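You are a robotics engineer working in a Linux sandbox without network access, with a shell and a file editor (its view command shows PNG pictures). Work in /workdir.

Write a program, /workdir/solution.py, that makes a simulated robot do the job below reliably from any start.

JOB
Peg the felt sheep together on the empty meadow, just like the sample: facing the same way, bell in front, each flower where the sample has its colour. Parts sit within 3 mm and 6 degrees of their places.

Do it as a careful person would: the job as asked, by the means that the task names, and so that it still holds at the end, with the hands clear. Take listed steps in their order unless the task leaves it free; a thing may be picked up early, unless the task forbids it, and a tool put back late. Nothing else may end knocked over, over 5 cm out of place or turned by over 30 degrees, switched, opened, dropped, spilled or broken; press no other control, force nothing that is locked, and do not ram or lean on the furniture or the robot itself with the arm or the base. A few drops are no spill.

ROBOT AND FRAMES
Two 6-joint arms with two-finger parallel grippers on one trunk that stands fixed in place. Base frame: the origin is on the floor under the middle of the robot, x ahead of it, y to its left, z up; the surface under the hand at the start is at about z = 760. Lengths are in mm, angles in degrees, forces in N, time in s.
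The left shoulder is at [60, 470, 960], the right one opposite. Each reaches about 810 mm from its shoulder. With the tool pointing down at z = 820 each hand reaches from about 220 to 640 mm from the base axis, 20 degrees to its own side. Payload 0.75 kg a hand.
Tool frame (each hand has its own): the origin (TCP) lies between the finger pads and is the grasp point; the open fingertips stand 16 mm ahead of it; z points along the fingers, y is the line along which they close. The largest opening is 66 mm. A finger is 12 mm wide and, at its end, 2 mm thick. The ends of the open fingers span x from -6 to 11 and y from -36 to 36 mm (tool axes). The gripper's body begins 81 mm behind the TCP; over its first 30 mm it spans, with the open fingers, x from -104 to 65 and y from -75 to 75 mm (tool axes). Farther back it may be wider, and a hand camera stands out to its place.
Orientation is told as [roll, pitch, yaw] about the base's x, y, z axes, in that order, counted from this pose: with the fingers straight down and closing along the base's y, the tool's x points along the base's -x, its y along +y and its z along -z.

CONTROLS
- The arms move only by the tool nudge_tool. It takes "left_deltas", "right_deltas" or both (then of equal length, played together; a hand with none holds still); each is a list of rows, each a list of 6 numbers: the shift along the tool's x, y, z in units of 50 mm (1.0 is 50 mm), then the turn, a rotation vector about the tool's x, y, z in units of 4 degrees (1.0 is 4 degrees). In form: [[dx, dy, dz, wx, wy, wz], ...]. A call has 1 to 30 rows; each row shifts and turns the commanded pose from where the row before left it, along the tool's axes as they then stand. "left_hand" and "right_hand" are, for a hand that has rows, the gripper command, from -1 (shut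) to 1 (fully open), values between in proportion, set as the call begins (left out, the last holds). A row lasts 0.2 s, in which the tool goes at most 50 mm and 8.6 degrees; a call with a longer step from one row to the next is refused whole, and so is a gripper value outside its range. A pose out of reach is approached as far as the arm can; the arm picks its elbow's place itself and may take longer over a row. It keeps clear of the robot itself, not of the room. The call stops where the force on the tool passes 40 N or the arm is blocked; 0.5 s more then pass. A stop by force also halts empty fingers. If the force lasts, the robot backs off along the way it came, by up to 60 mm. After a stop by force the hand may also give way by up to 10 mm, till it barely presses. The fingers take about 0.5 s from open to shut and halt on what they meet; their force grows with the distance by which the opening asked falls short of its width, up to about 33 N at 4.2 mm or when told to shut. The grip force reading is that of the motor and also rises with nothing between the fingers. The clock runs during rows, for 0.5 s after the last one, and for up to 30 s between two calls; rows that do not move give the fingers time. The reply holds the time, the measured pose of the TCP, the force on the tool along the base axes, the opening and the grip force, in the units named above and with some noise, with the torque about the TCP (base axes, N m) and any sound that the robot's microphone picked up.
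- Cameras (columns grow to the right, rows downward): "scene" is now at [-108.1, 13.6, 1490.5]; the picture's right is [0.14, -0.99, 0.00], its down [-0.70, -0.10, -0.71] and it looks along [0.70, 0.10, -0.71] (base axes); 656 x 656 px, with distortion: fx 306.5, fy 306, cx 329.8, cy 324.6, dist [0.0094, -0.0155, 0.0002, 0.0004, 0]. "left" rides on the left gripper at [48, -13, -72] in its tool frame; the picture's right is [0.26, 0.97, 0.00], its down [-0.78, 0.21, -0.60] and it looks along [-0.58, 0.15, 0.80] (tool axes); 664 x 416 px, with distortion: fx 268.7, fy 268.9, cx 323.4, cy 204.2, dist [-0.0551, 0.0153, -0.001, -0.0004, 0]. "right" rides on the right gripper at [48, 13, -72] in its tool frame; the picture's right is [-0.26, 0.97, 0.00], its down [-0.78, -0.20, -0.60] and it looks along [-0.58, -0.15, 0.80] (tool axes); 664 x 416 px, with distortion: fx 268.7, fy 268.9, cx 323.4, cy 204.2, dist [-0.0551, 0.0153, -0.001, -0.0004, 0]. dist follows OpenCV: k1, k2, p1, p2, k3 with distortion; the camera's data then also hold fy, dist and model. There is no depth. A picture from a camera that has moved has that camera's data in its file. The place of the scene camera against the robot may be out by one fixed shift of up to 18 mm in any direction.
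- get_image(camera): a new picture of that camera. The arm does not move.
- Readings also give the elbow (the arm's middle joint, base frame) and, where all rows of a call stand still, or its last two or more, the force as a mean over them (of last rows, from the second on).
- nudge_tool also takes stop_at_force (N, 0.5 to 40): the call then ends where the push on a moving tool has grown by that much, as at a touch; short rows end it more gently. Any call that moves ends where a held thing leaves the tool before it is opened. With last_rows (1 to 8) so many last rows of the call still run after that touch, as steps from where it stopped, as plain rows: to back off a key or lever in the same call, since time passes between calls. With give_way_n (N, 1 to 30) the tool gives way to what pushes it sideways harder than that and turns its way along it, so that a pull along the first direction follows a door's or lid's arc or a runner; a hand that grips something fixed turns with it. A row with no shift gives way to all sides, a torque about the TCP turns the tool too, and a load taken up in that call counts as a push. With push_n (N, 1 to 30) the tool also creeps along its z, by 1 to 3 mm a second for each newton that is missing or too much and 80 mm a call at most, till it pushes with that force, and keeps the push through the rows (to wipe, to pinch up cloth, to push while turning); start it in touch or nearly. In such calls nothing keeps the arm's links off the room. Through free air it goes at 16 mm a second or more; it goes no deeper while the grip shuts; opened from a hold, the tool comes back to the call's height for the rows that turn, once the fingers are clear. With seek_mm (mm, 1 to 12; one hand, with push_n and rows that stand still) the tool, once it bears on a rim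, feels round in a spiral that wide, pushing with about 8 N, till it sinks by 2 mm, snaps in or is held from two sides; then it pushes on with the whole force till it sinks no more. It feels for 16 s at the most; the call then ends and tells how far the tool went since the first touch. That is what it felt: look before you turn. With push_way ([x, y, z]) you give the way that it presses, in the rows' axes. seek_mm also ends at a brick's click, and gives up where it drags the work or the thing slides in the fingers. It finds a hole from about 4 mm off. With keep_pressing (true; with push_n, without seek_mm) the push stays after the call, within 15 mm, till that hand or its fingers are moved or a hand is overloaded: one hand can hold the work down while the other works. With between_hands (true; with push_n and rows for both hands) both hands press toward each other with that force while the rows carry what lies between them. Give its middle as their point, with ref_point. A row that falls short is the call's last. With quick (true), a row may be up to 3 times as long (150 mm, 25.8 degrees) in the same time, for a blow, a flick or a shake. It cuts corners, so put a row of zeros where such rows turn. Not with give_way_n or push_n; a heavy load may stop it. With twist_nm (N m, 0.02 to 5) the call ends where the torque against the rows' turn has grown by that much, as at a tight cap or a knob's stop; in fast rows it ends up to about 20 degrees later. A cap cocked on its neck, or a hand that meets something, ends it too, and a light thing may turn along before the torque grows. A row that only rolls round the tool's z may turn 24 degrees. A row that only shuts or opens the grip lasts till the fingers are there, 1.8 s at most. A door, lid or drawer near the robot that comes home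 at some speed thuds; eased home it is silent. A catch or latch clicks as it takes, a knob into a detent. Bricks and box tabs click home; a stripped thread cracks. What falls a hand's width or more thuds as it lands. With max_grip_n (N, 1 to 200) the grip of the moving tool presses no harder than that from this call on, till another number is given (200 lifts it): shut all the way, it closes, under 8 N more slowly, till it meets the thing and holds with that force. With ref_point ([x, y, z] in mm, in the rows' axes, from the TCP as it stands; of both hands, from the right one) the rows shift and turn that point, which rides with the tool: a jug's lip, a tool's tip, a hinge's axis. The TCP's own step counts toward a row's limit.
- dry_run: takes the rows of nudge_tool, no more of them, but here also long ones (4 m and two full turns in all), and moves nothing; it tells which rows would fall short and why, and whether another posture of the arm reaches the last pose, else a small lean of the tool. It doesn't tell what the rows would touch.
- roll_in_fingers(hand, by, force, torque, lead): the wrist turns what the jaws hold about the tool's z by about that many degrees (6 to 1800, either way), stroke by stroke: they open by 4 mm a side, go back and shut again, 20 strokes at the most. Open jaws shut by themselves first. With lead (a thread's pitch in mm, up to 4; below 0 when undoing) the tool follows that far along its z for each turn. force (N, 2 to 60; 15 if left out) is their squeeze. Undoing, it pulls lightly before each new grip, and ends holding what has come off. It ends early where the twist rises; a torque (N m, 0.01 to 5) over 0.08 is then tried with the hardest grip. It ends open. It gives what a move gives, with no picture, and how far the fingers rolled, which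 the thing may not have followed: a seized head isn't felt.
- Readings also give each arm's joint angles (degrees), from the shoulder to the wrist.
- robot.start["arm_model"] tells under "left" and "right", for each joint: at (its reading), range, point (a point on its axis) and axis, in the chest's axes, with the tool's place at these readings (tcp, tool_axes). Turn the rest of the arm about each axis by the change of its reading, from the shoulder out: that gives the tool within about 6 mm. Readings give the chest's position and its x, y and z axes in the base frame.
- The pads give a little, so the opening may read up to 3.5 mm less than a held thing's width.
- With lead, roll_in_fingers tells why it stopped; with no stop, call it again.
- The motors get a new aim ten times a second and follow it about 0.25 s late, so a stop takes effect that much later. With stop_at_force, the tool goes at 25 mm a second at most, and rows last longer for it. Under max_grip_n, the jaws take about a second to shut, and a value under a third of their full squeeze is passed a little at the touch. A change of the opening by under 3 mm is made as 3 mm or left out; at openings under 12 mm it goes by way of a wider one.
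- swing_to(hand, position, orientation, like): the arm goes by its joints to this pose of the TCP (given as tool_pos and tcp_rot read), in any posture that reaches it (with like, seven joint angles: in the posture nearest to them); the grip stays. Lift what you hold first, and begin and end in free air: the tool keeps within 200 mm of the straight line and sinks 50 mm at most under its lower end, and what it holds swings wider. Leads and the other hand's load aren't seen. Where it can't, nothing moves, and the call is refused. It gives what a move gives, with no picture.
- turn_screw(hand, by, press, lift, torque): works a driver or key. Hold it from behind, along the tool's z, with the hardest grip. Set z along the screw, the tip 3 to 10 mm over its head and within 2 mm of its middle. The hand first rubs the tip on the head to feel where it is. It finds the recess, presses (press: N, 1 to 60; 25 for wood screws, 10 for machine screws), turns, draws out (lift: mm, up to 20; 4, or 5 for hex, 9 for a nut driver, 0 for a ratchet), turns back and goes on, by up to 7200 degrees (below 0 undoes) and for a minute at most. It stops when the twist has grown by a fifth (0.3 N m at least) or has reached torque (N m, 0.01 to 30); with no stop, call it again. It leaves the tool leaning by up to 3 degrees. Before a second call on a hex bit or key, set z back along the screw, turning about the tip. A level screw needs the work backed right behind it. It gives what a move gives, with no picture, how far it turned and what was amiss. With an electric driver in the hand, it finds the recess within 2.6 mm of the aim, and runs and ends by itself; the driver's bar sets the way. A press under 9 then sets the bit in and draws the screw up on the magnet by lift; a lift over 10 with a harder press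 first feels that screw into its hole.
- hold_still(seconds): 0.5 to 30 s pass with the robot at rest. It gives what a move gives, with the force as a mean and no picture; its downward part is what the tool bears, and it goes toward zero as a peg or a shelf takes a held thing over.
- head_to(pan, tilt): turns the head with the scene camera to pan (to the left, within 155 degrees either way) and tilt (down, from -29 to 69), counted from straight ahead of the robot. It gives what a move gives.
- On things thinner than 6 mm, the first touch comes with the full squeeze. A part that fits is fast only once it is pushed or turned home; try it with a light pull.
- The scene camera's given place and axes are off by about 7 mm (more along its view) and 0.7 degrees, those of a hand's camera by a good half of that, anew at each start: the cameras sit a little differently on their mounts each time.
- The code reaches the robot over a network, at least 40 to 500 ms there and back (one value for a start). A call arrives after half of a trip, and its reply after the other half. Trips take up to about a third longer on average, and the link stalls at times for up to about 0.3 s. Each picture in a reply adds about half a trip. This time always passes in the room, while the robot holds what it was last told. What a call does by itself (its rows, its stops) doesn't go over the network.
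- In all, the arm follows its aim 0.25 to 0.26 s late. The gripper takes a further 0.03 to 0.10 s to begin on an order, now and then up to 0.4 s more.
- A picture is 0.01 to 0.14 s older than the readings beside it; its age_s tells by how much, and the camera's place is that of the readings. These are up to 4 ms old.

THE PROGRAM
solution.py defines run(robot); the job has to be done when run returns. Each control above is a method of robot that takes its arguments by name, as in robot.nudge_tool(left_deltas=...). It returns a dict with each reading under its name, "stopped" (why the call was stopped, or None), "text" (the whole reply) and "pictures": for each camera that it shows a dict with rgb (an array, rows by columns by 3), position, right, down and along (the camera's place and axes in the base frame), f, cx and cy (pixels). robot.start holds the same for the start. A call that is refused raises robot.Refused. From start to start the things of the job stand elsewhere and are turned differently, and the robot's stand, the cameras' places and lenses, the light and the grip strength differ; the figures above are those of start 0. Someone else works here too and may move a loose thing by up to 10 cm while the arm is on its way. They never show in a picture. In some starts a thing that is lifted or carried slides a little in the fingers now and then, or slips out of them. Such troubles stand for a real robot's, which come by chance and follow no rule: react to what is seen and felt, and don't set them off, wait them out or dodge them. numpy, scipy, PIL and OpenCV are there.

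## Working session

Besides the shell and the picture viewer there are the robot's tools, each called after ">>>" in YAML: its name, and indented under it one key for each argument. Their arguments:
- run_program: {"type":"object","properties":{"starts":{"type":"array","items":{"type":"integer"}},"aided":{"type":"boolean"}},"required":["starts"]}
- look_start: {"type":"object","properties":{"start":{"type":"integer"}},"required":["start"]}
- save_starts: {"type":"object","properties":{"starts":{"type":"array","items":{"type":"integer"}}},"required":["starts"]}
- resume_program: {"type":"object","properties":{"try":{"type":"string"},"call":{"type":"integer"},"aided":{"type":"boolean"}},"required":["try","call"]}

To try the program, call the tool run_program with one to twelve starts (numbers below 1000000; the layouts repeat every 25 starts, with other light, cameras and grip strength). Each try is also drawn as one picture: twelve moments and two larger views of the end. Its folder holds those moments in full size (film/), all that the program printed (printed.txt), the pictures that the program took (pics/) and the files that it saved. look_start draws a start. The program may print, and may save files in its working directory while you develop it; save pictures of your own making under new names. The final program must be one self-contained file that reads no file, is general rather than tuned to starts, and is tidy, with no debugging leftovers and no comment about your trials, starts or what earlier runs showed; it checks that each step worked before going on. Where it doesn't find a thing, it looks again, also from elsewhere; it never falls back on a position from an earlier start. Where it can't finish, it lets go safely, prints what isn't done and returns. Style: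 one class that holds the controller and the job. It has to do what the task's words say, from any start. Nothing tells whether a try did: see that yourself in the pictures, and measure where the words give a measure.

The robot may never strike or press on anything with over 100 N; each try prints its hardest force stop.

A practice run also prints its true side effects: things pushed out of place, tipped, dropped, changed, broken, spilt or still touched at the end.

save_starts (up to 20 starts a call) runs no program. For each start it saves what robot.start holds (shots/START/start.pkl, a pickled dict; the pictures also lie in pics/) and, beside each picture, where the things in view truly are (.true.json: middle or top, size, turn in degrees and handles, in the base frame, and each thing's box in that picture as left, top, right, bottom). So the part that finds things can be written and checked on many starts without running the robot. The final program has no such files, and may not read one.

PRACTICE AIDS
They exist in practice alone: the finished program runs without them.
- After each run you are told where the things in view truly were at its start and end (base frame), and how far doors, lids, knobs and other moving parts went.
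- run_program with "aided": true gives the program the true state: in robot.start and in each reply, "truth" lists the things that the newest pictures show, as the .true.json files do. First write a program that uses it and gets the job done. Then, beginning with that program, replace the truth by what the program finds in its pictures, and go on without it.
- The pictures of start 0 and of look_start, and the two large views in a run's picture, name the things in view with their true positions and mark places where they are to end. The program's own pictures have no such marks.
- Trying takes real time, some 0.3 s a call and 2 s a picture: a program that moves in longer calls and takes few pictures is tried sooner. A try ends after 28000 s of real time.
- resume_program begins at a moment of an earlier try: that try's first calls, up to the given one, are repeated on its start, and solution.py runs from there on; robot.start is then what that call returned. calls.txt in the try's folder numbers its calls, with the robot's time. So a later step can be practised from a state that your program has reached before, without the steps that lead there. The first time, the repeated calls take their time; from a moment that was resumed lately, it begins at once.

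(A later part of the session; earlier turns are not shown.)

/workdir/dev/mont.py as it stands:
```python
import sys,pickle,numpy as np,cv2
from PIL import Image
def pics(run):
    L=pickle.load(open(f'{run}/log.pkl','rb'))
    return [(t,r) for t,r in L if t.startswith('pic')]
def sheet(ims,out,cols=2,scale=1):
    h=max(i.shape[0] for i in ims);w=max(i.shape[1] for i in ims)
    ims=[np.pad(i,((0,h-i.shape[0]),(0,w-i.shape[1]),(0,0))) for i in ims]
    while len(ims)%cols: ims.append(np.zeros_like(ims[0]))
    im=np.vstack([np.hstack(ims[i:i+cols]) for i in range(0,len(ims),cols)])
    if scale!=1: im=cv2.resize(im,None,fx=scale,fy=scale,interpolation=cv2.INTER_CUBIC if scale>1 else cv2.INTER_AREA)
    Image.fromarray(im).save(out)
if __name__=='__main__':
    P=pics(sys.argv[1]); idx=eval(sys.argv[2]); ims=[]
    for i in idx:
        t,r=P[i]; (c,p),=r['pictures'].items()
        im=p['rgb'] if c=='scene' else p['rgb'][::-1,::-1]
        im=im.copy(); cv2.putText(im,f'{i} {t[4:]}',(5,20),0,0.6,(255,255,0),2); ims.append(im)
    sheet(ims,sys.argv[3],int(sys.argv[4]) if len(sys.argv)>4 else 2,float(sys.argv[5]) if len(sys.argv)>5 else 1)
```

```bash
cd /workdir && cat src/e_motion.py; cat dev/trace.py; cat dev/mk.sh; cat dev/rep.py; cat dev/x_go.py
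```

```text
# ---------------------------------------------------------------- the robot and its job

GRIP_FRAME = shift(3.1, 0.0, -0.7)
CAMERA_MOUNT = {"left": twist([45.4, -13, -71.5, -31.15, -23.97, 72.42]),
                "right": twist([45.4, 13, -71.5, -25.68, -33.37, 100.78])}
JOINT_SAG = np.array([0.0, -0.8, -0.45, 0.0, 0.0, 0.0])
JOINT_FRICTION = np.array([0.27, 0.8, 0.4, 0.12, 0.12, 0.15])
OFFSET_DOUBT = np.array([2.0, 0.7, 0.7, 2.5, 2.5, 2.5])
SURVEY_HEIGHT = 940.0
STANCES = [(0, 5, 0, 330, 140), (0, 35, 0, 260, 0), (40, 22, 30, 280, 0), (-40, 22, -30, 280, 0),
           (0, 15, 70, 310, 60), (0, 15, -70, 310, 60)]
CERTAIN, SURE, LIKELY, FAINT = 0.52, 0.43, 0.31, 0.2
CLEAR_MATCH = 0.68
RESTS_ON = {"body": ("leg",), "collar": ("body",), "head": ("collar", "body"), "ear": ("head",)}
MOST_LEAN, HOVER = 66.0, 35.0
OPEN_PLAY, RELEASE_PLAY = 11.0, 6.0
PICK_SPARE, REST_SPARE = 1.5, 5.0
PECKS = [(1.0, 5.0), (2.2, 5.0), (2.2, 7.0), (1.0, 6.0), (3.0, 6.0), (1.5, 8.0), (2.2, 6.0), (3.0, 8.0)]
SLANTS = np.array([twist((0, 0, 0, *angles)) for angles in sorted(itertools.product(range(-4, 5, 2), repeat=3), key=norm)])
SUNK = 2.2
FIRM_GRIP = 22.0
MOST_TRIES, MOST_STRAIGHTENINGS = 10, 3
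MOST_SWAY = 4.0
SWAY_DOUBTS = ((3, 3, 1.5, 0.3, 0.3, 2), (3, 3, 0.5, 0.3, 0.3, 8))
FINE_JOINTS = [1, 3, 4]
TRAVEL_HEIGHTS = (860.0, 900.0, 945.0, 990.0, 1040.0)
DODGES = np.array([[0, 0, 0, 0, 0, 0], [-8, -1, 0, 0, 0, 0], [0, -9, 16, 0, -7, 0], [-16, -7, 10, 0, -3, 0]], float)
CAMERA_TURNS = np.array([pointing(azimuth, lean, spin) for azimuth in range(0, 360, 15)
                         for lean in (2, 15, 28, 40, 52) for spin in (-80, -40, 0, 40, 80, 180)])


class Trouble(Exception):
    """A step did not work."""


class SheepBuilder:
    """The controller of the two arms and the job that they do."""

    def __init__(self, robot):
        self.robot = robot
        self.arms = {hand: arm_geometry(robot.start, hand) for hand in HANDS}
        self.ground, self.rack = Thing(part=None), Thing(part=None)
        self.stages, self.seats, self.loose, self.fixtures = [], [], [], []
        self.table, self.failures, self.misses = [], [], []
        self.swayed, self.straightenings = False, 0
        self.last_spot = np.array([450.0, 0.0, TABLE])
        self.tints = {camera: tint_of(picture) for camera, picture in robot.start["pictures"].items()}
        self.note(robot.start)
        for hand, arm in self.arms.items():
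            arm.offsets, arm.mount, arm.holds = np.zeros(6), CAMERA_MOUNT[hand], None
            arm.sag = JOINT_SAG.copy()
            arm.aim = shift(*forward(arm, arm.joints + arm.sag)[2][:3, 3]) @ pointing(0, 0)

    # ------------------------------------------------------------ the arms

    def note(self, reply):
        for hand, arm in self.arms.items():
            arm.joints = read_joints(arm, reply, hand)
            arm.opening = reply[hand + "_gripper_width"]
            if getattr(arm, "holds", None):
                arm.holds.pose = self.tool_at(hand) @ arm.holds.in_hand

    def tool_at(self, hand, joints=None):
        """Where the point between the fingers truly is at these readings."""
        arm = self.arms[hand]
        return forward(arm, (arm.joints if joints is None else joints) + arm.offsets)[2] @ GRIP_FRAME

    def joints_for(self, hand, poses):
        arm = self.arms[hand]
        return inverse(arm, poses @ inv(GRIP_FRAME)) - arm.offsets

    def strain(self, hand, poses, slack=0.0):
        """Grows as the arm nears a limit, a singular posture or the robot's base; infinite where it cannot go."""
        joints = self.joints_for(hand, poses)
        low, high = self.arms[hand].range.T
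        room = np.minimum(joints - np.maximum(low + 6, [-99, -99, 24, -125, 12, -999]),
                          np.minimum(high - [6, 0.9, 6, 6, 6, 6], [99, 99, 150, 125, 999, 999]) - joints)
        room = np.concatenate([room, base_gap(poses)[..., None]], -1)
        with np.errstate(invalid="ignore"):
            return np.where(np.all(room > -slack * np.array([1, 0.15, 3, 1, 0.5, 1, 1]), -1),
                            np.sum(ramp(room, np.array([20, 6, 20, 20, 20, 20, 15]), 0) ** 2, -1), np.inf)

    def limbs(self, hand, joints=None):
        """The gripper and the forearm as things."""
        arm = self.arms[hand]
        joints = arm.joints if joints is None else joints
        return [place(gripper(round(arm.opening * 2) / 2), self.tool_at(hand, joints)),
                place(FOREARM, forward(arm, joints + arm.offsets)[1])]

    def obstacles(self):
        """Points on everything that stands on the table."""
        return np.concatenate([np.zeros((0, 3))] + [cloud(thing) for thing in self.things])

    def other_arm(self, hand, rises=(0,)):
        """Points on the other arm and on what it holds, as if it stood higher by each of these rises."""
        held = self.arms[OTHER[hand]].holds
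        points = np.concatenate([cloud(limb) for limb in self.limbs(OTHER[hand]) + [held] * bool(held)])
        return np.concatenate([points + [0, 0, rise] for rise in rises])

    def room(self, hand, joints, points, enough=40.0):
        """How far the arm and what it holds stay from these points, the table and the robot's base."""
        limbs, held = self.limbs(hand, joints), self.arms[hand].holds
        if held:
            limbs.append(place(held.shape, limbs[0].pose @ held.in_hand))
        return min(base_gap(limbs[0].pose) + 20, *(
            min(clearance(limb.shape, limb.pose, points, enough), lowest(limb.shape, limb.pose) - TABLE) for limb in limbs))

    # ------------------------------------------------------------ moving

    def drive(self, hand, aims, pace=30.0):
        """Aim the joints at one set of angles after another."""
        if not np.isfinite(aims).all():
            raise Trouble(f"the {hand} arm cannot reach")
        arm = self.arms[hand]
        poses = [arm.aim]
        for goal in forward(arm, aims)[2]:
            step = difference(goal, poses[-1])
            count = int(max(norm(step[:3]) / pace, norm(step[3:]) / 7.5)) + 1
            poses += [blend(poses[-1], goal, (k + 1) / count) for k in range(count)]
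        for first in range(0, len(poses) - 1, 30):
            stretch = poses[first:first + 31]
            rows = [(untwist(inv(a) @ b) / [50, 50, 50, 4, 4, 4]).tolist() for a, b in zip(stretch, stretch[1:])]
            reply = self.robot.nudge_tool(**{hand + "_deltas": rows})
            self.note(reply)
            arm.aim, stop = stretch[-1], reply["stopped"] or "out of reach" * ("out of reach" in reply["text"])
            if stop:
                arm.sag = JOINT_SAG.copy()
                arm.aim = forward(arm, arm.joints + arm.sag)[2]
            if arm.holds and ("left the tool" in stop or arm.opening < 0.15 * arm.holds.width):
                self.last_spot, part, arm.holds = np.r_[arm.holds.pose[:2, 3], TABLE], arm.holds, None
                raise Trouble(f"the {part.kind} part slipped out of the fingers")
            if stop:
                raise Trouble(f"the {hand} arm was stopped: {stop}")

    def follow(self, hand, path, pace=30.0, free=True):
        """Lead the joints along a path.

        Each joint is aimed beyond its goal by what its sag and friction hold back, and is then left in the middle
        of its friction. In free air, what a joint falls short by corrects its sag."""
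        arm = self.arms[hand]
        path = np.vstack([arm.joints, path])
        aims = list(path[1:] + arm.sag + senses(path) * JOINT_FRICTION)
        self.drive(hand, aims + aims[-1:] * 3 + [path[-1] + arm.sag], pace)
        if free:
            gain = 0.6 if np.ptp(path, axis=0).max() > 3 else np.array([0.5, 0.5, 0.6, 0.3, 0.3, 0.3])
            arm.sag = np.clip(arm.sag + gain * np.clip(path[-1] - arm.joints, -0.8, 0.8), JOINT_SAG - 2, JOINT_SAG + 2)

    def straight(self, hand, goal, pace=6.0, free=True, within=np.inf):
        """Move the tool along a straight line at so many mm a row, again if it does not end within so many mm."""
        if not np.isfinite(self.strain(hand, goal, 4)):
            raise Trouble(f"the {hand} arm cannot reach")
        for _ in range(3):
            start = self.tool_at(hand)
            step = difference(goal, start)
            count = int(max(norm(step[:3]), 3 * norm(step[3:])) / pace) + 1
            poses = np.array([blend(start, goal, (k + 1) / count) for k in range(count)])
            self.follow(hand, self.joints_for(hand, poses), free=free)
            if norm((self.tool_at(hand) - goal)[:3, 3]) < within:
                break

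    def lift(self, hand, goal, pace=6.0, free=True):
        """Go up to a pose or, where the arm cannot reach it, as high by the shoulder alone."""
        if np.isfinite(self.strain(hand, goal, 2)):
            return self.straight(hand, goal, pace, free)
        arm, here = self.arms[hand], self.tool_at(hand)[:3, 3]
        angle = np.degrees((goal[2, 3] - here[2]) / norm((here - arm.shoulder)[:2]))
        self.follow(hand, np.linspace(arm.joints, arm.joints - [0, angle, 0, 0, 0, 0], 7)[1:], free=free)

    def fine_path(self, hand, point, targets):
        """Lead a point of the tool through nearby targets by the shoulder and the wrist alone.

        The other joints stay stuck in their friction, so they add no error."""
        path, joints, steps = [], self.arms[hand].joints, np.eye(6)[FINE_JOINTS]
        for target in targets:
            for _ in range(2):
                here, *moved = carry(self.tool_at(hand, joints + np.r_[np.zeros((1, 6)), 0.01 * steps]), [point])[:, 0]
                joints = joints + np.linalg.solve((moved - here).T / 0.01, target - here) @ steps
            path.append(joints)
        if np.abs(path - self.arms[hand].joints).max() > 12:
            raise Trouble(f"the {hand} arm cannot make a fine move here")

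    def edge(self, hand, point, targets, free=True):
        self.follow(hand, self.fine_path(hand, point, targets), free=free)

    def routes(self, hand, goal):
        """Joint paths to a goal: straight if it is near, else over the work, ever higher and wider."""
        arm = self.arms[hand]

        def chain(*stops):
            return np.vstack([np.linspace(a, b, int(np.max(np.abs(b - a) / [2.2, 2, 3, 5, 5, 7])) + 2)[1:]
                              for a, b in zip(stops, stops[1:]) if np.any(a != b)] or [stops[0]])

        if norm((self.tool_at(hand, goal) - self.tool_at(hand))[:3, 3]) < 90:
            yield chain(arm.joints, goal)
        for dodge, height in itertools.product(DODGES, TRAVEL_HEIGHTS):
            level = np.vstack([arm.joints + dodge, chain(arm.joints + dodge, goal + dodge)])
            reach = self.tool_at(hand, level)[:, :3, 3] - arm.shoulder
            rise = np.arcsin((height - arm.shoulder[2]) / norm(reach)) - np.arcsin(reach[:, 2] / norm(reach))
            high = level - np.outer(np.degrees(np.maximum(rise, 0)), [0, 1, 0, 0, 0, 0])
            yield np.vstack([chain(arm.joints, level[0], high[0])[:-1], high, chain(high[-1], level[-1], goal)])

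    def free_route(self, hand, goal, points, give=0.0, margin=22.0):
        """The first route that keeps the margin, or less near its ends where those have less.

        If none does, the one that falls least short of it, by no more than the give."""
        ends, best = [self.arms[hand].joints, goal], None
        rooms = [self.room(hand, end, points, margin) - 3 for end in ends]
        for path in self.routes(hand, goal):
            spots, short = self.tool_at(hand, path)[:, :3, 3], 0.0
            needed = np.min([room + 0.1 * norm(spots - self.tool_at(hand, end)[:3, 3])
                             for room, end in zip(rooms, ends)] + [np.full(len(path), margin)], 0)
            for joints, need in zip(path, needed):
                short = max(short, need - self.room(hand, joints, points, margin))
                if short > give:
                    break
            else:
                best, give = path, short
                if not short:
                    break
        return best

    def travel(self, hand, pose):
        """Go to a pose through free air; the other arm, if its hand is empty, makes way for that and for work below it."""
        if not np.isfinite(self.strain(hand, pose, 4)):
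            raise Trouble(f"the {hand} arm cannot reach")
        goal, busy, path = self.joints_for(hand, pose), self.arms[OTHER[hand]].holds, None
        if busy or self.room(hand, goal, self.other_arm(hand, (0, 30, 60))) > 35:
            path = self.free_route(hand, goal, np.r_[self.obstacles(), self.other_arm(hand)], 2.0)
        if path is None and not busy:
            self.park(OTHER[hand])
            path = self.free_route(hand, goal, self.obstacles(), 10.0)
        if path is None:
            raise Trouble(f"the {hand} arm has no free way")
        self.follow(hand, path, 45.0)

    def park(self, hand):
        side = 1 if hand == "left" else -1
        goal = self.joints_for(hand, shift(330, 350 * side, 1030) @ pointing(-25 * side, 10))
        if np.abs(goal - self.arms[hand].joints).max() > 4:
            self.follow(hand, self.free_route(hand, goal, np.r_[self.obstacles(), self.other_arm(hand)], np.inf), 45.0)

    def grip(self, hand, opening, **options):
        """Open or shut the fingers with the arm at rest."""
        options[hand + "_hand"] = float(np.clip(2 * opening / FULL_OPEN - 1, -1, 1))
        self.note(self.robot.nudge_tool(**{hand + "_deltas": [[0.0] * 6] * 3}, **options))

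    # ------------------------------------------------------------ looking

    def look(self, hand):
        view = make_view(self.robot.get_image(camera=hand)["pictures"][hand], np.eye(4), self.tints[hand])
        view.hand, view.joints, view.others = hand, self.arms[hand].joints, self.limbs(OTHER[hand])
        view.own = self.limbs(hand)[0].shape[:4]
        return self.aimed(view)

    def aimed(self, view):
        """Give a view its camera's pose and the fingers that block it, as the arm is now known."""
        tool = self.tool_at(view.hand, view.joints)
        view.pose, view.fingers = tool @ self.arms[view.hand].mount, [place(view.own, tool)] + view.others
        return view

    def viewpoint(self, hand, sights, distance, penalty, seen=()):
        """A pose from which the hand's camera has a clear view of these points, if there is one.

        The penalty rates the direction from the points to the camera; the seen things do not count as in the way."""
        arm, target = self.arms[hand], np.mean(sights, 0)
        poses, costs = [], []
        for angle, farther in itertools.product((14, 32, 48), (1.0, 1.25, 1.55, 2.0, 2.6)):
            back = CAMERA_TURNS[:, :3, :3] @ turn("y", -angle)[:3, 2] * -1
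            pose = CAMERA_TURNS.copy()
            pose[:, :3, 3] = target + back * distance * farther - pose[:, :3, :3] @ arm.mount[:3, 3]
            effort = np.abs(np.nan_to_num(self.joints_for(hand, pose)) - arm.joints)[:, 3:].sum(1) / 500
            poses.append(pose)
            costs.append(self.strain(hand, pose) + penalty(back) + 1.5 * (farther - 1) + effort)
        poses, costs = np.concatenate(poses), np.concatenate(costs)
        costs[lowest(gripper(FULL_OPEN), poses) < TABLE + 40] = np.inf
        points, other, swept = self.obstacles(), self.other_arm(hand), self.other_arm(hand, (-25, 0, 25))
        screens = [thing for thing in self.things if thing not in seen] + self.limbs(OTHER[hand])
        best, blocked = (None, np.inf), 0
        for k in np.argsort(costs)[:1200]:
            if costs[k] >= best[1] or blocked > 25:
                break
            joints, eye = self.joints_for(hand, poses[k]), carry(poses[k], arm.mount[:3, 3])
            if self.room(hand, joints, swept, 30) >= 30 and self.room(hand, joints, points, 20) >= 20:
                cost = costs[k] + 4 * hidden(eye, sights, screens + [place(gripper(FULL_OPEN)[:4], poses[k])]).mean()
                if cost < best[1] and self.free_route(hand, joints, np.r_[points, other]) is not None:
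                    best = (poses[k], cost)
                blocked += cost < best[1]
        return best[0]
import time,traceback
NOTES=open('notes.txt','w')
def say(*a): print(*a,file=NOTES,flush=True)
def lean(P): return angle_between(P[:3,2],np.array(DOWN))
def hook(name,after=None,before=None):
    old=getattr(SheepBuilder,name)
    def new(b,*a,**k):
        if before: before(b,*a)
        r=old(b,*a,**k)
        if after: after(b,r,*a)
        return r
    setattr(SheepBuilder,name,new)
def _look(b,v,hand): v.index=sum(t.startswith('pic') for t,_ in b.robot.log)-1;b.lastview=v
hook('look',_look)
def T_(b): return f"[t{b.robot.last['t']:.0f} c{len(b.robot.log)}]"
def keep(b):
    r=b.robot;b.robot=None;lv=b.__dict__.pop('lastview',None);s=dumps(b);b.robot=r;b.lastview=lv
    r.states.append((len(r.log),s))
def _adv(b,seat): keep(b);b.robot.save();say(T_(b),'SEAT',seat.kind,b.seats.index(seat),'try',seat.tries)
hook('advance',before=_adv)
hook('pick',before=lambda b,w:say(T_(b),' pick',w.part.kind,w.hand,f'lean {lean(w.pose):.0f}/{lean(w.part.pose@w.pose):.0f} w {w.width:.1f} cost {w.cost:.1f}','rest' if w.detours else '',w.part.pose[:3,3].round()),after=lambda b,r,w:r or say('  moved'))
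_rec=recognise
def recognise(views,shape,poses,scene,*a,**k):
    r=_rec(views,shape,poses,scene,*a,**k);recognise.last=r;return r
_spot=SheepBuilder.spot
def spot(b,view,part,*a):
    p=part.pose
    r=_spot(b,view,part,*a)
    f=recognise.last
    if f.rating: say(f'  spot r {f.rating:.2f} m {f.match:.2f} n {f.count}',difference(f.pose,p).round(1));snap(b.robot,'spot '+part.kind,[view],[f],b.scene_round(p[:3,3],part),(p@part.pivot)[:3,3])
    return r
SheepBuilder.spot=spot
def _fa0(b,view,part): b.fa=part.pose
def _fa(b,r,view,part): say(f'  again {part.kind} r {part.rating:.2f} upset {part.upset} tilt {angle_between(part.pose[:3,2],np.array(UP)):.0f}',difference(part.pose,b.fa).round(1),'true',truth_of(b,part.kind));snap(b.robot,'again '+part.kind,[view],[part],b.scene_round(part.pose[:3,3],part),(part.pose@part.pivot)[:3,3])
hook('find_again',_fa,_fa0)
hook('inspect',before=lambda b,p:say(T_(b),' INSPECT',p.kind,round(p.rating,2),p.upset,p.pose[:3,3].round()))
def _grip(b,r,hand,opening):
    if opening==0: say(T_(b),'  grip',b.arms[hand].opening,b.robot.last[hand+'_grip_force'],'F',b.robot.last[hand+'_force'],'q',b.arms[hand].joints.round())
    elif abs(b.arms[hand].opening-min(opening,66))>2: say('  open',opening,b.arms[hand].opening)
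hook('grip',_grip)
def _hold0(b,hand,views,*a): b.h0=b.arms[hand].holds.in_hand
def _hold(b,r,hand,views,*a):
    if len(views)>1: return
    p=b.arms[hand].holds;say('  hold',untwist(inv(p.pivot)@inv(b.h0)@p.in_hand@p.pivot).round(1),b.arms[hand].opening);snap(b.robot,'hold '+p.kind,[b.lastview],[p],[],(p.pose@p.pivot)[:3,3])
hook('check_hold',_hold,_hold0)
hook('held_way',lambda b,w,*a:say(f'  onward {w.cost:.1f}',hasattr(w,'land') and (untwist(w.rest.pose).round(),bool(w.rest.seat))))
def _meas0(b,hand,seat,part,*a): b.m0=(seat_pose(seat),getattr(part,'in_hand',None));b.cur=(seat,part)
def truth_of(b,kind): return [(t['centre'],t['yaw'],t['tilt']) for t in (b.robot.truth or []) if kind in t['name']]
def _meas(b,r,hand,seat,part,*a):
    views=fit0.views
    held=b.arms[hand].holds;rel=untwist(inv(seat_pose(seat)@shift(*seat.tip)@shift(z=seat.depth*bool(held)))@part.pose@shift(*seat.tip))
    say(T_(b),f'  meas w {fit0.whole:.2f} m {part.match:.2f} n {part.count} seat',difference(seat_pose(seat),b.m0[0]).round(1),*(['hand',untwist(inv(part.pivot)@inv(b.m0[1])@part.in_hand@part.pivot).round(1)] if held else []),'rel',rel.round(1),*([f'apart {angle_between(*[v.pose[:3,3]-mouth(seat) for v in views[1:]]):.0f}'] if len(views)>2 else []))
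    snap(b.robot,('meas ' if held else 'left ')+part.kind,views,[seat.base.part,part]+[t for t in b.group_of(seat) if t is not seat.base.part and t is not part],[],mouth(seat,8))
hook('measure',_meas,_meas0)
def _edge(b,r,hand,point,targets,*a):
    say('   edge',(carry(b.tool_at(hand),point)-targets[-1]).round(1),'dz',round(targets[-1][2]-targets[0][2],1),'F',b.robot.last[hand+'_force'])
hook('edge',_edge)
hook('press',lambda b,r,hand,seat,*a:say('   PRESS',seat.kind,np.round(a,1),b.tip_offset(hand,seat).round(1),'F',b.robot.last[hand+'_force'],'sag',b.arms[hand].sag.round(1)))
hook('insert',lambda b,r,hand,seat,sym:say('  DONE',seat.kind,np.round(seat_error(seat,b.cur[1].pose),1),f'm {b.cur[1].match:.2f}'))
hook('viewpoint',lambda b,r,*a:r is None and say('  NOVIEW'))
hook('sink',lambda b,r,h,s,*a:say('   SINK',np.round(a,1),b.tip_offset(h,s).round(1),r))
def _d0(b,*a): b.t0=time.time()
hook('detours',lambda b,r,*a:say(f'  detours {len(r.rests)} best {r.values.min(initial=99):.1f} in {time.time()-b.t0:.0f}s'),_d0)
_fit0=fit
def fit(views,things,others=(),searches=(8,4,2.5,2),rig=None,focus=None):
    _fit0(views,things,others,searches,rig,focus)
    if searches==(14,8,4): fit0.whole=things[0].match;fit0.views=views
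fit0=Record(whole=0,views=[])
hook('let_go',before=lambda b:say(T_(b),'LETGO',{h:(a.opening,bool(a.holds)) for h,a in b.arms.items()}))
def _stock(b,views,*a):
    say(T_(b),'STOCK',''.join('#' if s.part else '.' for s in b.seats),[(p.kind,round(getattr(p,'rating',0),2)) for p in b.loose if getattr(p,'rating',0)<.5],'missing',[k for k in KINDS if b.wanted(k)>0]);b.robot.save()
hook('take_stock',_stock)
_ti=Trouble.__init__
def _tinit(s,*a): _ti(s,*a);say('TROUBLE',*a,'@',' '.join(f.name for f in traceback.extract_stack()[-14:-1] if f.name not in ('new','run','work','build','attempt')))
Trouble.__init__=_tinit
class Quit(BaseException): pass
LIMIT=14
def _att(b,*a):
    if sum(s.tries for s in b.seats)-sum(bool(s.part) for s in b.seats)>LIMIT+4: raise Quit
hook('attempt',before=_att)
_run=run;_print=print
def run(robot):
    global print
    R=Logged(robot);t0=time.time()
    import sys
    def print(*a,**k):
        if k: return _print(*a,**k)
        if sys.exc_info()[0] not in (None,Trouble): _print(traceback.format_exc(),file=NOTES)
        _print(*a,file=NOTES,flush=True)
    try: _run(R)
    except Quit: say('QUIT')
    except Exception: say(traceback.format_exc())
    finally: say('END',R.last['t'],time.time()-t0);R.save()
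hook('sway',lambda b,r,v,seat:say(f'  sway {r:.1f}',untwist(inv(seat_pose(seat))@seat.part.pose).round(1),'true',truth_of(b,'body'),truth_of(b,'meadow')))
hook('straighten',lambda b,r,seat:say(T_(b),' STRAIGHTENED'),lambda b,seat:say(T_(b),' STRAIGHTEN'))
#!/bin/bash
cd /workdir; cat src/*.py dev/logger.py $1 > solution.py; python3 -c "import ast;ast.parse(open('solution.py').read())"
exec(open('/workdir/dev/lib.py').read())
class Replay:
    Refused=RuntimeError
    def __init__(s,run,call):
        s.L=load(run);s.k=call;P=iter(shots(run));s.P={k:next(P) for k,(t,r) in enumerate(s.L) if t.startswith('pic')}
    def nudge_tool(s,**k):
        t,r=s.L[s.k]
        if t!='nudge_tool': raise EOFError(f'desync at {s.k}')
        s.k+=1;return r
    def get_image(s,camera):
        while s.k not in s.P: s.k+=1
        t,h,p,r=s.P[s.k];s.k+=1
        if h!=camera: raise EOFError(f'desync pic at {s.k}')
        return {'pictures':{h:p}}
def state(run,call):
    b=loads(dict(pickle.load(open(f'/workdir/runs/{run}/states.pkl','rb')))[call]);b.robot=Replay(run,call);return b
def views_of(b,run,a,z):
    """views of the pictures taken between two calls"""
    L=load(run);P=iter(shots(run));out=[];keep=b.robot
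    for k,(t,r) in enumerate(L):
        if t.startswith('pic'):
            tag,h,p,last=next(P)
            if a<=k<z and h!='scene':
                b.note(last);b.robot=Record(get_image=lambda camera:{'pictures':{h:p}});out.append(b.look(h))
    b.robot=keep;return out
def calls(run): return [c for c,_ in pickle.load(open(f'/workdir/runs/{run}/states.pkl','rb'))]
_state=state
def state(run,call):
    b=_state(run,call);b.__dict__.setdefault('misses',[]);return b
_state2=state
def tints_of(run):
    T={}
    for t,h,p,r in shots(run)[:14]:
        if h not in T: T[h]=tint_of(p)
    return T
def state(run,call):
    b=_state2(run,call)
    if 'tints' not in b.__dict__: b.tints=tints_of(run)
    return b
def _run(R):
    b=loads(dict(pickle.load(open('/workdir/runs/027_start34/states.pkl','rb')))[676]);b.robot=R;R.last={'t':0};b.note(R.nudge_tool(left_deltas=[[0.]*6]))
    b.tints=dict(left=1.,right=1.,scene=1.);b.straightenings=0;b.seats[13].tries=0
    b.review()
    while seat := b.next_seat():
        seat.tries += 1
        b.attempt(b.advance, seat)
        if not b.next_seat():
            b.attempt(b.review)
    b.let_go()
```

```bash
cd /workdir && cat dev/v2.py dev/lib.py dev/tr2.py; grep -n "SEAT tuft" runs/031_start70/notes.txt
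```

```text
exec(open('dev/lib.py').read())
S=[]
for a in sys.argv[2:]:
    run,lo,hi=a.split(':')
    S+=snaps(run,lambda t,i:int(lo)<=i<=int(hi))
print([(s.tag,s.views[0].index) for s in S])
snapsheet(S,'v_a.png',cols=4,mm=int(sys.argv[1]),px=340)
import sys,pickle,glob,json,time
import numpy as np,cv2
from PIL import Image
np.set_printoptions(precision=2,suppress=True,linewidth=180)
_src=''.join(open(_f).read() for _f in sorted(glob.glob('/workdir/src/*.py')))
open('/tmp/all_src.py','w').write(_src); exec(compile(_src,'/tmp/all_src.py','exec'))
sys.path.insert(0,'/workdir/dev')
from mont import sheet
def load(run): return pickle.load(open(f'/workdir/runs/{run}/log.pkl','rb'))
class Lazy(dict):
    def __init__(s,p,f): super().__init__(p);s.f=f
    def __missing__(s,k): return np.array(Image.open(s.f))[...,:3]
def shots(run):
    """(tag, camera, picture, last reading)"""
    out=[];last=None;L=load(run)
    F=sorted(glob.glob(f'/workdir/runs/{run}/pics/*.png'),key=lambda f:int(f.split('/')[-1].split('_')[0]));F=F[3:] if F[2].split('/')[-1][:3]==F[0].split('/')[-1][:3] else F
    for t,r in L:
        if t.startswith('pic'):
            (h,p),=r['pictures'].items(); out.append((t[4:],h,Lazy(p,F[len(out)]),last))
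        elif 'left_tool_pos' in r: last=r
    return out
def draw(view,things,others=(),zoom=4,size=None,centre=None,label='',search=2.5,flip=True):
    lines=[outline(view,t,list(things)+list(others)+list(getattr(view,'fingers',()))) for t in things]
    allp=np.concatenate([l.pixels for l in lines]+[np.zeros((0,2))])
    if not len(allp): allp=np.array([view.size/2])
    c=(allp.min(0)+allp.max(0))/2 if centre is None else np.array(centre)
    if size is None: size=np.ptp(allp,axis=0)+30
    size=np.broadcast_to(size,2)
    o=c-size/2
    M=np.array([[zoom,0,-o[0]*zoom],[0,zoom,-o[1]*zoom]])
    im=cv2.warpAffine(np.clip(view.rgb,0,255),M,tuple(int(x) for x in size*zoom),flags=cv2.INTER_CUBIC)
    im=(255*(np.clip(im,0,255)/255)**0.75).astype(np.uint8)
    for l in lines:
        if not len(l.pixels): continue
        off,w=find_edges(view,l,search)
        for p,n,d,k in zip(l.pixels,l.normals,off,w):
            a=((p-o)*zoom*8).astype(int);b=((p+n*d-o)*zoom*8).astype(int)
            if k>0.2: cv2.line(im,tuple(a),tuple(b),(255,255,0),1,cv2.LINE_AA,3)
            cv2.circle(im,tuple(a),8,(0,255,255) if k>0.2 else (255,0,0),-1,cv2.LINE_AA,3)
    if flip: im=im[::-1,::-1].copy()
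    cv2.putText(im,label,(3,14),0,0.45,(255,255,255),3);cv2.putText(im,label,(3,14),0,0.45,(0,0,160),1)
    return im
def flat_pts(view,px):
    return cv2.undistortPointsIter(np.asarray(px,float).reshape(-1,1,2),view.lens,view.dist,None,None,(3,20,1e-6)).reshape(-1,2)
def hull_dist(local,pts):
    p=local[:,:2]/local[:,2:]
    r=p[cv2.convexHull((p*1000).astype(np.float32),returnPoints=False)[:,0]]
    s=np.roll(r,-1,0)-r; n=s[:,::-1]*[1,-1]/norm(s)[:,None]
    return (pts@n.T-np.sum(r*n,1)).max(1)
class Light:
    """stand-in for piece() that skips the hull planes"""
    def __enter__(s):
        g=globals(); s.old=g['piece']; g['piece']=lambda points,*a,**k:Record(points=np.array(points,float),centre=0)
    def __exit__(s,*a): globals()['piece']=s.old
def shape_fit(build,par,sig,views,searches=(6,3,2),verbose=True):
    """build(dict)->list over views of (camera pose,[things],[others]); par: dict name->value(s); sig: dict name->sigma"""
    names=list(sig); sizes=[np.size(par[k]) for k in names]
    x0=np.concatenate([np.ravel(par[k]) for k in names]).astype(float); s0=np.concatenate([np.broadcast_to(np.ravel(sig[k]),n) for k,n in zip(names,sizes)]).astype(float)
    def unpack(x):
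        d=dict(par);i=0
        for k,n in zip(names,sizes): d[k]=x[i:i+n].reshape(np.shape(par[k])) if np.ndim(par[k]) else x[i]; i+=n
        return d
    x=x0.copy()
    for search in searches:
        obs=[]
        for vi,(v,(cam,things,others)) in enumerate(zip(views,build(unpack(x)))):
            v.pose=cam
            for ti,t in enumerate(things):
                l=outline(v,t,list(things)+list(others))
                if not len(l.points): continue
                off,w=find_edges(v,l,search); P=flat_pts(v,l.pixels+l.normals*off[:,None])
                for k in set(l.owner):
                    m=(l.owner==k)&(w>0.2)
                    if m.any(): obs.append((vi,ti,k,P[m],np.sqrt(w[m]*t.shape[k].trust)))
        def res(x,split=False):
            with Light(): B=build(unpack(x))
            ic=[inv(b[0]) for b in B]
            r=[hull_dist(carry(ic[vi]@B[vi][1][ti].pose,B[vi][1][ti].shape[k].points),P)*views[vi].lens[0,0]*w for vi,ti,k,P,w in obs]
            return r if split else np.concatenate(r)
        for it in range(4):
            r=res(x); J=np.stack([(res(x+np.eye(len(x))[i]*0.02)-r)/0.02 for i in range(len(x))],1)
            w=1/(1+(r/max(0.7,search/3/(it+1)))**2)
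            N=J.T@(J*w[:,None])+np.diag(s0**-2)
            x=x-np.linalg.solve(N,J.T@(w*r)+(x-x0)/s0**2)
        r=res(x)
        if verbose: print('search',search,'n',len(r),'mad',np.median(np.abs(r)).round(3),'out',(np.abs(r)>1.3).mean().round(3))
    d=unpack(x); B=build(d)
    for v,b in zip(views,B): v.pose=b[0]
    d['_sd']=unpack(np.sqrt(np.diag(np.linalg.inv(N)))); d['_res']=[(o[:3],q) for o,q in zip(obs,res(x,True))]
    return d,B
def show(d,keys):
    for k in keys: print(' ',k,np.round(d[k],2),'+-',np.round(d['_sd'][k],2))
NOMINAL={'left':twist([48.5,-13,-72.2,-31.2,-24,72.4]),'right':twist([48.5,12.8,-72.8,-25.7,-33.4,100.8])}
def start_of(n): return pickle.load(open(f'/workdir/shots/{n}/start.pkl','rb'))
def truth_of(n): return json.load(open(f'/workdir/shots/{n}/pics/000_scene.true.json'))['things']
exec(open('/workdir/dev/logger.py').read())
def builder5():
    b=SheepBuilder(Record(start=start_of(5))); cal5(b); return b
def views_of(run,b=None,tags=None):
    b=b or builder5(); out=[]
    for t,h,p,r in shots(run):
        if h=='scene' or (tags and t not in tags): continue
        b.note(r); b.robot.get_image=lambda camera:{'pictures':{h:p}}
        v=b.look(h); v.tag=t; out.append(v)
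    return out
def tile(v,point,mm=70,px=270,label=''):
    c=project(v,np.array([point],float))[0]; s=mm*268/norm(np.array(point)-v.pose[:3,3]); z=px/s
    up=project(v,np.array([point])+[0,0,5.])[0]-c; ang=np.degrees(np.arctan2(up[0],-up[1]))
    M=cv2.getRotationMatrix2D(tuple(c),ang,z); M[:,2]+=px/2-c
    im=cv2.warpAffine(np.clip(v.rgb,0,255),M,(px,px),flags=cv2.INTER_CUBIC)
    im=(255*(np.clip(im,0,255)/255)**0.7).astype(np.uint8); cv2.putText(im,label,(3,14),0,0.45,(255,255,255),3);cv2.putText(im,label,(3,14),0,0.45,(0,0,160),1)
    return im,M
def over(v,things,point=None,mm=70,px=270,label='',others=(),search=2.5):
    if point is None: point=carry(things[0].pose,np.mean([p.centre for p in things[0].shape[:2]],0))
    im,M=tile(v,point,mm,px,label)
    for t in things:
        l=outline(v,t,list(things)+list(others)+list(getattr(v,'fingers',())))
        if not len(l.pixels): continue
        off,w=find_edges(v,l,search)
        for p,n,d,k in zip(l.pixels,l.normals,off,w):
            a=((M@np.r_[p,1])*8).astype(int);b=((M@np.r_[p+n*d,1])*8).astype(int)
            if k>0.2: cv2.line(im,tuple(a),tuple(b),(255,255,0),1,cv2.LINE_AA,3)
            cv2.circle(im,tuple(a),8,(0,255,255) if k>0.2 else (255,0,0),-1,cv2.LINE_AA,3)
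    return im
def snaps(run,want=lambda tag,index:True):
    S=shots(run);out=[]
    def th(d): t=place(d['shape'],d['pose'],floor=d['floor']);t.kind=d['kind'];return t
    for e in pickle.load(open(f'/workdir/runs/{run}/extra.pkl','rb')):
        tag,vs,things,others,point=e;V=[]
        if not want(tag,vs[0]['index']): continue
        for d in vs:
            v=make_view(S[d['index']][2],d['pose']);v.fingers=[th(f) for f in d['fingers']];v.index=d['index'];V.append(v)
        out.append(Record(tag=tag,views=V,things=[th(t) for t in things],others=[th(t) for t in others],point=point))
    return out
def snapsheet(S,out='v_a.png',cols=6,mm=70,px=270,raw=False):
    sheet([tile(v,s.point,mm,px,f'{v.index} {s.tag}')[0] if raw else over(v,s.things,s.point,mm,px,f'{v.index} {s.tag}',s.others) for s in S for v in s.views],out,cols)
def replay(run):
    """builder, scene views, hand views of a logged run"""
    L=load(run);st=dict(start_of(5));first=[r for t,r in L if 'left_tool_pos' in r][0]
    b=SheepBuilder(Record(start=st));S=[];V=[]
    for k,(t,h,p,r) in enumerate(shots(run)):
        if h=='scene': S.append(make_view(p,given_camera(p)));continue
        b.note(r);b.robot.get_image=lambda camera:{'pictures':{h:p}};v=b.look(h);v.index=k;V.append(v)
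    return b,S,V
exec(open('dev/lib.py').read())
L=load(sys.argv[1]);last={};a=int(sys.argv[3]) if len(sys.argv)>3 else 0;b=int(sys.argv[4]) if len(sys.argv)>4 else 9999;seen=set()
for k,(t,r) in enumerate(L):
    for x in r.get('truth') or []:
        if any(w in x['name'] for w in sys.argv[2].split(',')):
            key=(x['name'],tuple(x['centre']),x['yaw'],x['tilt'])
            if key not in seen and a<=k+1<=b: print(k+1,x['name'].split()[-1],x['centre'],'yaw',x['yaw'],'tilt',x['tilt'],x.get('foot_top_z'))
            seen.add(key)
175:[t821 c392] SEAT tuft 9 try 1
399:[t2117 c852] SEAT tuft 14 try 1
404:[t2134 c857] SEAT tuft 14 try 2
```

```bash
cd /workdir && awk '/SEAT tuft 14/{f=1} f' runs/031_start70/notes.txt | cut -c1-220 | head -70
```

```text
[t2117 c852] SEAT tuft 14 try 1
[t2117 c852]  pick tuft right lean 25/25 w 19.4 cost 1.5  [308. -88. 760.]
  spot r 0.38 m 0.56 n 55 [-3.3 13.7 -0.1  0.4 -0.4  0.4]
  again tuft r 0.46 upset True tilt 70 [-20.3  19.3   3.   25.3  66.9 -35.5] true [([306.0, -72.0, 769.0], 163.0, 77), ([596.0, -79.0, 856.0], -111.0, 0)]
  moved
[t2134 c857] SEAT tuft 14 try 2
[t2134 c857]  pick tuft right lean 35/35 w 19.4 cost 2.0  [284. -55. 763.]
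  spot r 0.42 m 0.73 n 57 [ 1.  -1.2  0.4 -0.  -0.  -0. ]
  spot r 0.38 m 0.73 n 74 [ 0.7 -0.   0.1  0.  -0.  -0. ]
   edge [0.2 0.2 1.5] dz -5.0 F [-1.3, 0.2, -0.6]
[t2152 c866]   grip 19.7 5.6 F [-0.8, -1.4, 1.6] q [43. 40. 93. 45. 55. 61.]
[t2153 c867]   grip 19.0 22.5 F [-0.5, -0.5, 0.4] q [43. 40. 93. 45. 55. 61.]
  hold [ 1.6 -0.1  0.6 -0.2 -1.   0.3] 19.0
  onward 1.1 False
[t2178 c877]   meas w 0.77 m 0.63 n 112 seat [-0.8  1.1  1.   0.   0.1  0.3] hand [ 0.9  0.   0.4  0.2 -4.4 -0.2] rel [ 2.  -1.4  7.3  0.2 -4.6 14.5]
[t2191 c883]   meas w 0.80 m 0.58 n 136 seat [-0.1 -0.4  0.2 -0.1 -0.   0.1] hand [ 1.1  0.1  0.6 -1.6 -2.2  1. ] rel [-0.3  1.5  3.4  2.2 -1.9 15.3] apart 55
   edge [-0.1  1.3 -1.8] dz 0.0 F [-1.1, 0.1, -0.5]
   PRESS tuft [1. 5.] [ 1.1  1.4 -5.4] F [2.1, 2.4, 0.5] sag [ 0.  -1.6  0.3  0.2 -1.  -0.1]
[t2197 c887]   meas w 0.77 m 0.80 n 72 seat [-0.1  0.2  0.  -0.1  0.1  0. ] hand [ -1.   -0.1  -1.1   0.1 -17.5  -0. ] rel [  7.6   1.2  -2.8   4.2 -19.   14.8]
   SINK [ 1.  5. 13.] [ 4.2  6.5 -2.8] False
[t2214 c895]   meas w 0.79 m 0.62 n 110 seat [ 0.2 -0.7  0.4 -0.   0.2 -0. ] hand [-0.3  0.  -1.5  0.2 -0.7 -0.1] rel [ 1.2 -1.1  6.7 -0.6 -1.2 15. ] apart 74
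   edge [1.3 1.2 5. ] dz 0.0 F [4.7, 1.6, 1.3]
   PRESS tuft [2.2 5. ] [-0.9  0.4 -9.1] F [3.4, 2.2, 0.1] sag [ 0.  -1.9  1.2 -0.  -1.2  0. ]
[t2221 c899]   meas w 0.84 m 0.86 n 61 seat [-0.3 -0.  -0.2  0.2 -0.1  0.2] hand [0.1 0.2 0.3 0.1 0.5 0.1] rel [-0.1  0.9 -9.3  0.2  1.1 14.8]
   SINK [2.2 5.  8.7] [-0.8  0.5 -9.3] True
[t2229 c905]   meas w 0.81 m 0.37 n 77 seat [ 1.   0.1 -0.1 -0.3  0.1  0.5] rel [ 2.5 -0.3  3.  -0.   0.  14.6]
  DONE tuft [3.3 0. ] m 0.37
[t2229 c905] LETGO {'left': (65.6, False), 'right': (66.0, False)}
[t2289 c927] STOCK ############### [] missing []
  sway 1.0 [ 0.1 -0.7 -0.2  0.4  0.7  0.5] true [([575.0, -103.0, 846.0], 48.0, 0)] [([579.0, -119.0, 770.0], 49.0, 0)]
[t2289 c927] LETGO {'left': (65.6, False), 'right': (66.0, False)}
the sheep is finished
END 2305.2 3050.394119501114
```

```bash
cd /workdir && python3 dev/v2.py 60 031_start70:281:288; python3 dev/tr2.py 031_start70 tuft 0 2000 | head -40
```

```text
[('spot tuft', 281), ('again tuft', 281), ('spot tuft', 282), ('spot tuft', 283), ('hold tuft', 284), ('meas tuft', 285), ('meas tuft', 288)]
1 tuft [312.0, -86.0, 774.0] yaw 128.0 tilt 0 [760.0, 789.0]
1 tuft [361.0, -144.0, 774.0] yaw 154.0 tilt 0 [760.0, 789.0]
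404 tuft [361.0, -143.0, 775.0] yaw 154.0 tilt 1 [760.0, 789.0]
406 tuft [361.0, -144.0, 791.0] yaw 154.0 tilt 1 [776.0, 805.0]
407 tuft [362.0, -141.0, 808.0] yaw 154.0 tilt 1 [793.0, 822.0]
409 tuft [595.0, -83.0, 889.0] yaw -112.0 tilt 2 [874.0, 904.0]
410 tuft [594.0, -83.0, 889.0] yaw -112.0 tilt 2 [874.0, 904.0]
411 tuft [594.0, -81.0, 873.0] yaw -112.0 tilt 2 [858.0, 888.0]
412 tuft [594.0, -81.0, 874.0] yaw -112.0 tilt 2 [859.0, 889.0]
413 tuft [594.0, -80.0, 874.0] yaw -112.0 tilt 2 [859.0, 889.0]
416 tuft [597.0, -79.0, 874.0] yaw -112.0 tilt 2 [859.0, 889.0]
418 tuft [597.0, -80.0, 877.0] yaw -112.0 tilt 2 [862.0, 892.0]
421 tuft [596.0, -78.0, 871.0] yaw -112.0 tilt 2 [856.0, 885.0]
422 tuft [595.0, -80.0, 861.0] yaw -112.0 tilt 2 [846.0, 876.0]
425 tuft [595.0, -80.0, 857.0] yaw -112.0 tilt 3 [842.0, 872.0]
427 tuft [596.0, -80.0, 857.0] yaw -112.0 tilt 3 [842.0, 872.0]
428 tuft [596.0, -79.0, 856.0] yaw -111.0 tilt 0 [842.0, 871.0]
461 tuft [596.0, -80.0, 856.0] yaw -111.0 tilt 0 [842.0, 871.0]
462 tuft [595.0, -79.0, 856.0] yaw -111.0 tilt 0 [842.0, 871.0]
465 tuft [595.0, -78.0, 856.0] yaw -111.0 tilt 0 [842.0, 871.0]
468 tuft [596.0, -78.0, 856.0] yaw -111.0 tilt 0 [842.0, 871.0]
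502 tuft [595.0, -80.0, 856.0] yaw -111.0 tilt 0 [842.0, 871.0]
505 tuft [595.0, -80.0, 857.0] yaw -111.0 tilt 0 [842.0, 871.0]
639 tuft [596.0, -79.0, 857.0] yaw -111.0 tilt 1 [843.0, 872.0]
650 tuft [597.0, -80.0, 857.0] yaw -112.0 tilt 0 [842.0, 871.0]
653 tuft [598.0, -80.0, 857.0] yaw -112.0 tilt 0 [842.0, 871.0]
656 tuft [597.0, -80.0, 856.0] yaw -112.0 tilt 0 [842.0, 871.0]
795 tuft [306.0, -72.0, 769.0] yaw 163.0 tilt 77 [754.0, 784.0]
841 tuft [597.0, -79.0, 856.0] yaw -112.0 tilt 0 [842.0, 871.0]
844 tuft [596.0, -79.0, 856.0] yaw -112.0 tilt 0 [842.0, 871.0]
866 tuft [304.0, -71.0, 770.0] yaw -159.0 tilt 90 [758.0, 782.0]
867 tuft [304.0, -70.0, 770.0] yaw -159.0 tilt 90 [758.0, 782.0]
868 tuft [305.0, -70.0, 786.0] yaw -159.0 tilt 90 [774.0, 798.0]
869 tuft [305.0, -70.0, 805.0] yaw -159.0 tilt 90 [793.0, 817.0]
871 tuft [551.0, -136.0, 943.0] yaw 47.0 tilt 146 [923.0, 962.0]
872 tuft [550.0, -137.0, 942.0] yaw 47.0 tilt 146 [923.0, 962.0]
873 tuft [552.0, -134.0, 930.0] yaw 47.0 tilt 146 [911.0, 950.0]
874 tuft [551.0, -135.0, 930.0] yaw 47.0 tilt 146 [911.0, 950.0]
875 tuft [552.0, -135.0, 931.0] yaw 47.0 tilt 147 [911.0, 950.0]
878 tuft [549.0, -134.0, 927.0] yaw 47.0 tilt 143 [907.0, 946.0]
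```

View /workdir/v_a.png

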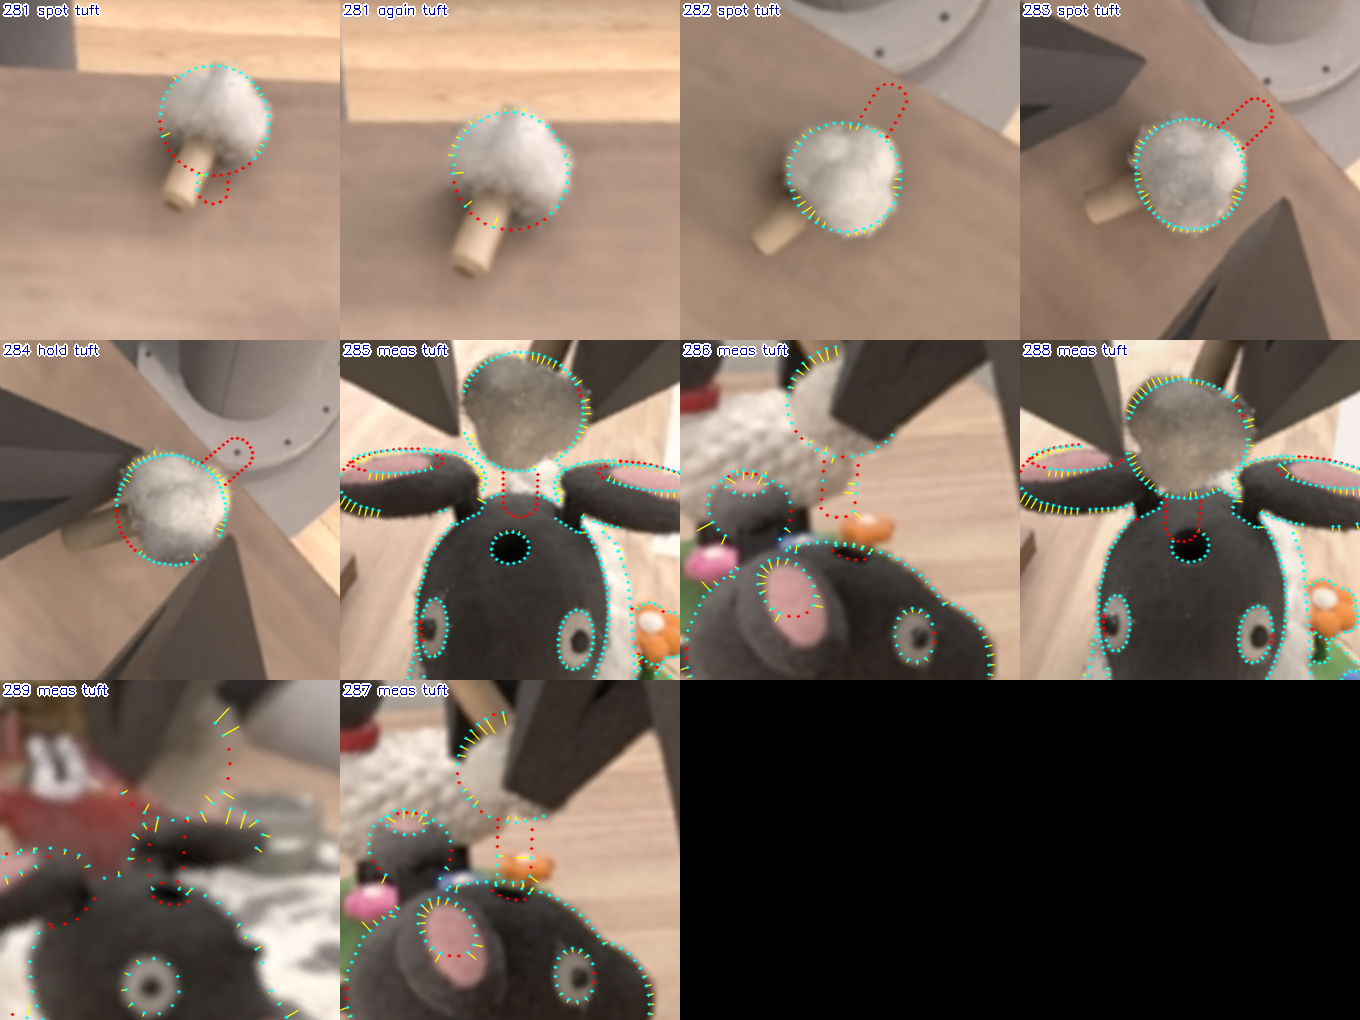

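```bash
cd /workdir && for k in leg yellow pink blue orange body collar head ear tuft; do echo -n "$k: "; grep -h "DONE $k" runs/02[5-9]_*/notes.txt runs/03*/notes.txt | awk '{print $NF}' | sort -n | awk '{a[NR]=$1} END{printf "n=%d ",NR; for(i=1;i<=8&&i<=NR;i++) printf "%s ",a[i]; print " med",a[int(NR/2)]}'; done; grep -c "" runs/031_*/notes.txt; cat dev/logger.py
```

```text
leg: n=144 0.87 0.87 0.88 0.88 0.88 0.89 0.89 0.89  med 1.00
yellow: n=36 0.87 0.88 0.88 0.88 0.89 0.90 0.90 0.90  med 0.92
pink: n=36 0.88 0.89 0.90 0.91 0.91 0.92 0.93 0.93  med 0.95
blue: n=36 0.89 0.91 0.92 0.93 0.93 0.93 0.93 0.94  med 0.96
orange: n=37 0.89 0.89 0.89 0.91 0.91 0.92 0.93 0.93  med 0.94
body: n=35 0.80 0.80 0.80 0.82 0.83 0.84 0.85 0.85  med 0.89
collar: n=30 0.84 0.84 0.85 0.89 0.89 0.89 0.89 0.90  med 0.92
head: n=29 0.89 0.89 0.90 0.91 0.91 0.91 0.92 0.92  med 0.95
ear: n=57 0.58 0.63 0.69 0.71 0.72 0.72 0.73 0.73  med 0.82
tuft: n=57 0.37 0.44 0.69 0.71 0.74 0.74 0.75 0.77  med 0.89
runs/031_start50/notes.txt:326
runs/031_start51/notes.txt:311
runs/031_start53/notes.txt:264
runs/031_start54/notes.txt:329
runs/031_start57/notes.txt:356
runs/031_start58/notes.txt:444
runs/031_start59/notes.txt:356
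runs/031_start61/notes.txt:587
runs/031_start62/notes.txt:579
runs/031_start68/notes.txt:219
runs/031_start70/notes.txt:431
runs/031_start71/notes.txt:369


import pickle
np.set_printoptions(precision=2,suppress=True,linewidth=180)
def plain(t): return dict(pose=t.pose.copy(),floor=t.floor,shape=t.shape,kind=getattr(t,'kind',''))
def snap(R,tag,views,things,others,point): R.extra.append((tag,[dict(pose=v.pose.copy(),fingers=[plain(f) for f in v.fingers],index=v.index) for v in views],[plain(t) for t in things],[plain(t) for t in others],np.array(point)))
class Logged:
    def __init__(s,robot): s.r=robot; s.start=robot.start; s.Refused=robot.Refused; s.log=[]; s.tag=''; s.last=robot.start; s.extra=[]; s.states=[]; s.truth=robot.start.get('truth')
    def __getattr__(s,name):
        def call(**kw):
            r=getattr(s.r,name)(**kw)
            if r.get('truth'): s.truth=r['truth']
            if name=='get_image': s.log.append(('pic '+s.tag,dict(r,pictures={h:{k:v for k,v in p.items() if k!='rgb'} for h,p in r['pictures'].items()})))
            else:
                s.last=r; s.log.append((name,dict(r,args=kw)))
                if r.get('stopped'): print('   STOPPED',len(s.log),r['stopped'])
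            return r
        return call
    def save(s): pickle.dump(s.log,open('log.pkl','wb')); pickle.dump(s.extra,open('extra.pkl','wb')); pickle.dump(s.states,open('states.pkl','wb'))
CAL5={'left':([-0.52,0,0.31,2.16,0.58,0.39],[-10.99,0.04,4.29,0.34,0.32,-0.08],[48.5,-13,-72.2,-31.2,-24,72.4]),
      'right':([-1.81,-0.08,0.4,3.2,2.85,0.94],[-3.38,5.59,-8.75,-0.09,-0.24,0.1],[48.5,12.8,-72.8,-25.7,-33.4,100.8])}
def cal5(b):
    for h,(q,m,n) in CAL5.items(): b.arms[h].offsets=np.array(q); b.arms[h].mount=shift(*m[:3])@twist(n)@twist([0,0,0]+m[3:])
import io
class Pick(pickle.Pickler):
    def persistent_id(s,o): return o.__name__ if o is Thing or o is SheepBuilder else None
class Unpick(pickle.Unpickler):
    def persistent_load(s,name): return globals()[name]
def dumps(o): f=io.BytesIO();Pick(f).dump(o);return f.getvalue()
def loads(s): return Unpick(io.BytesIO(s)).load()
```

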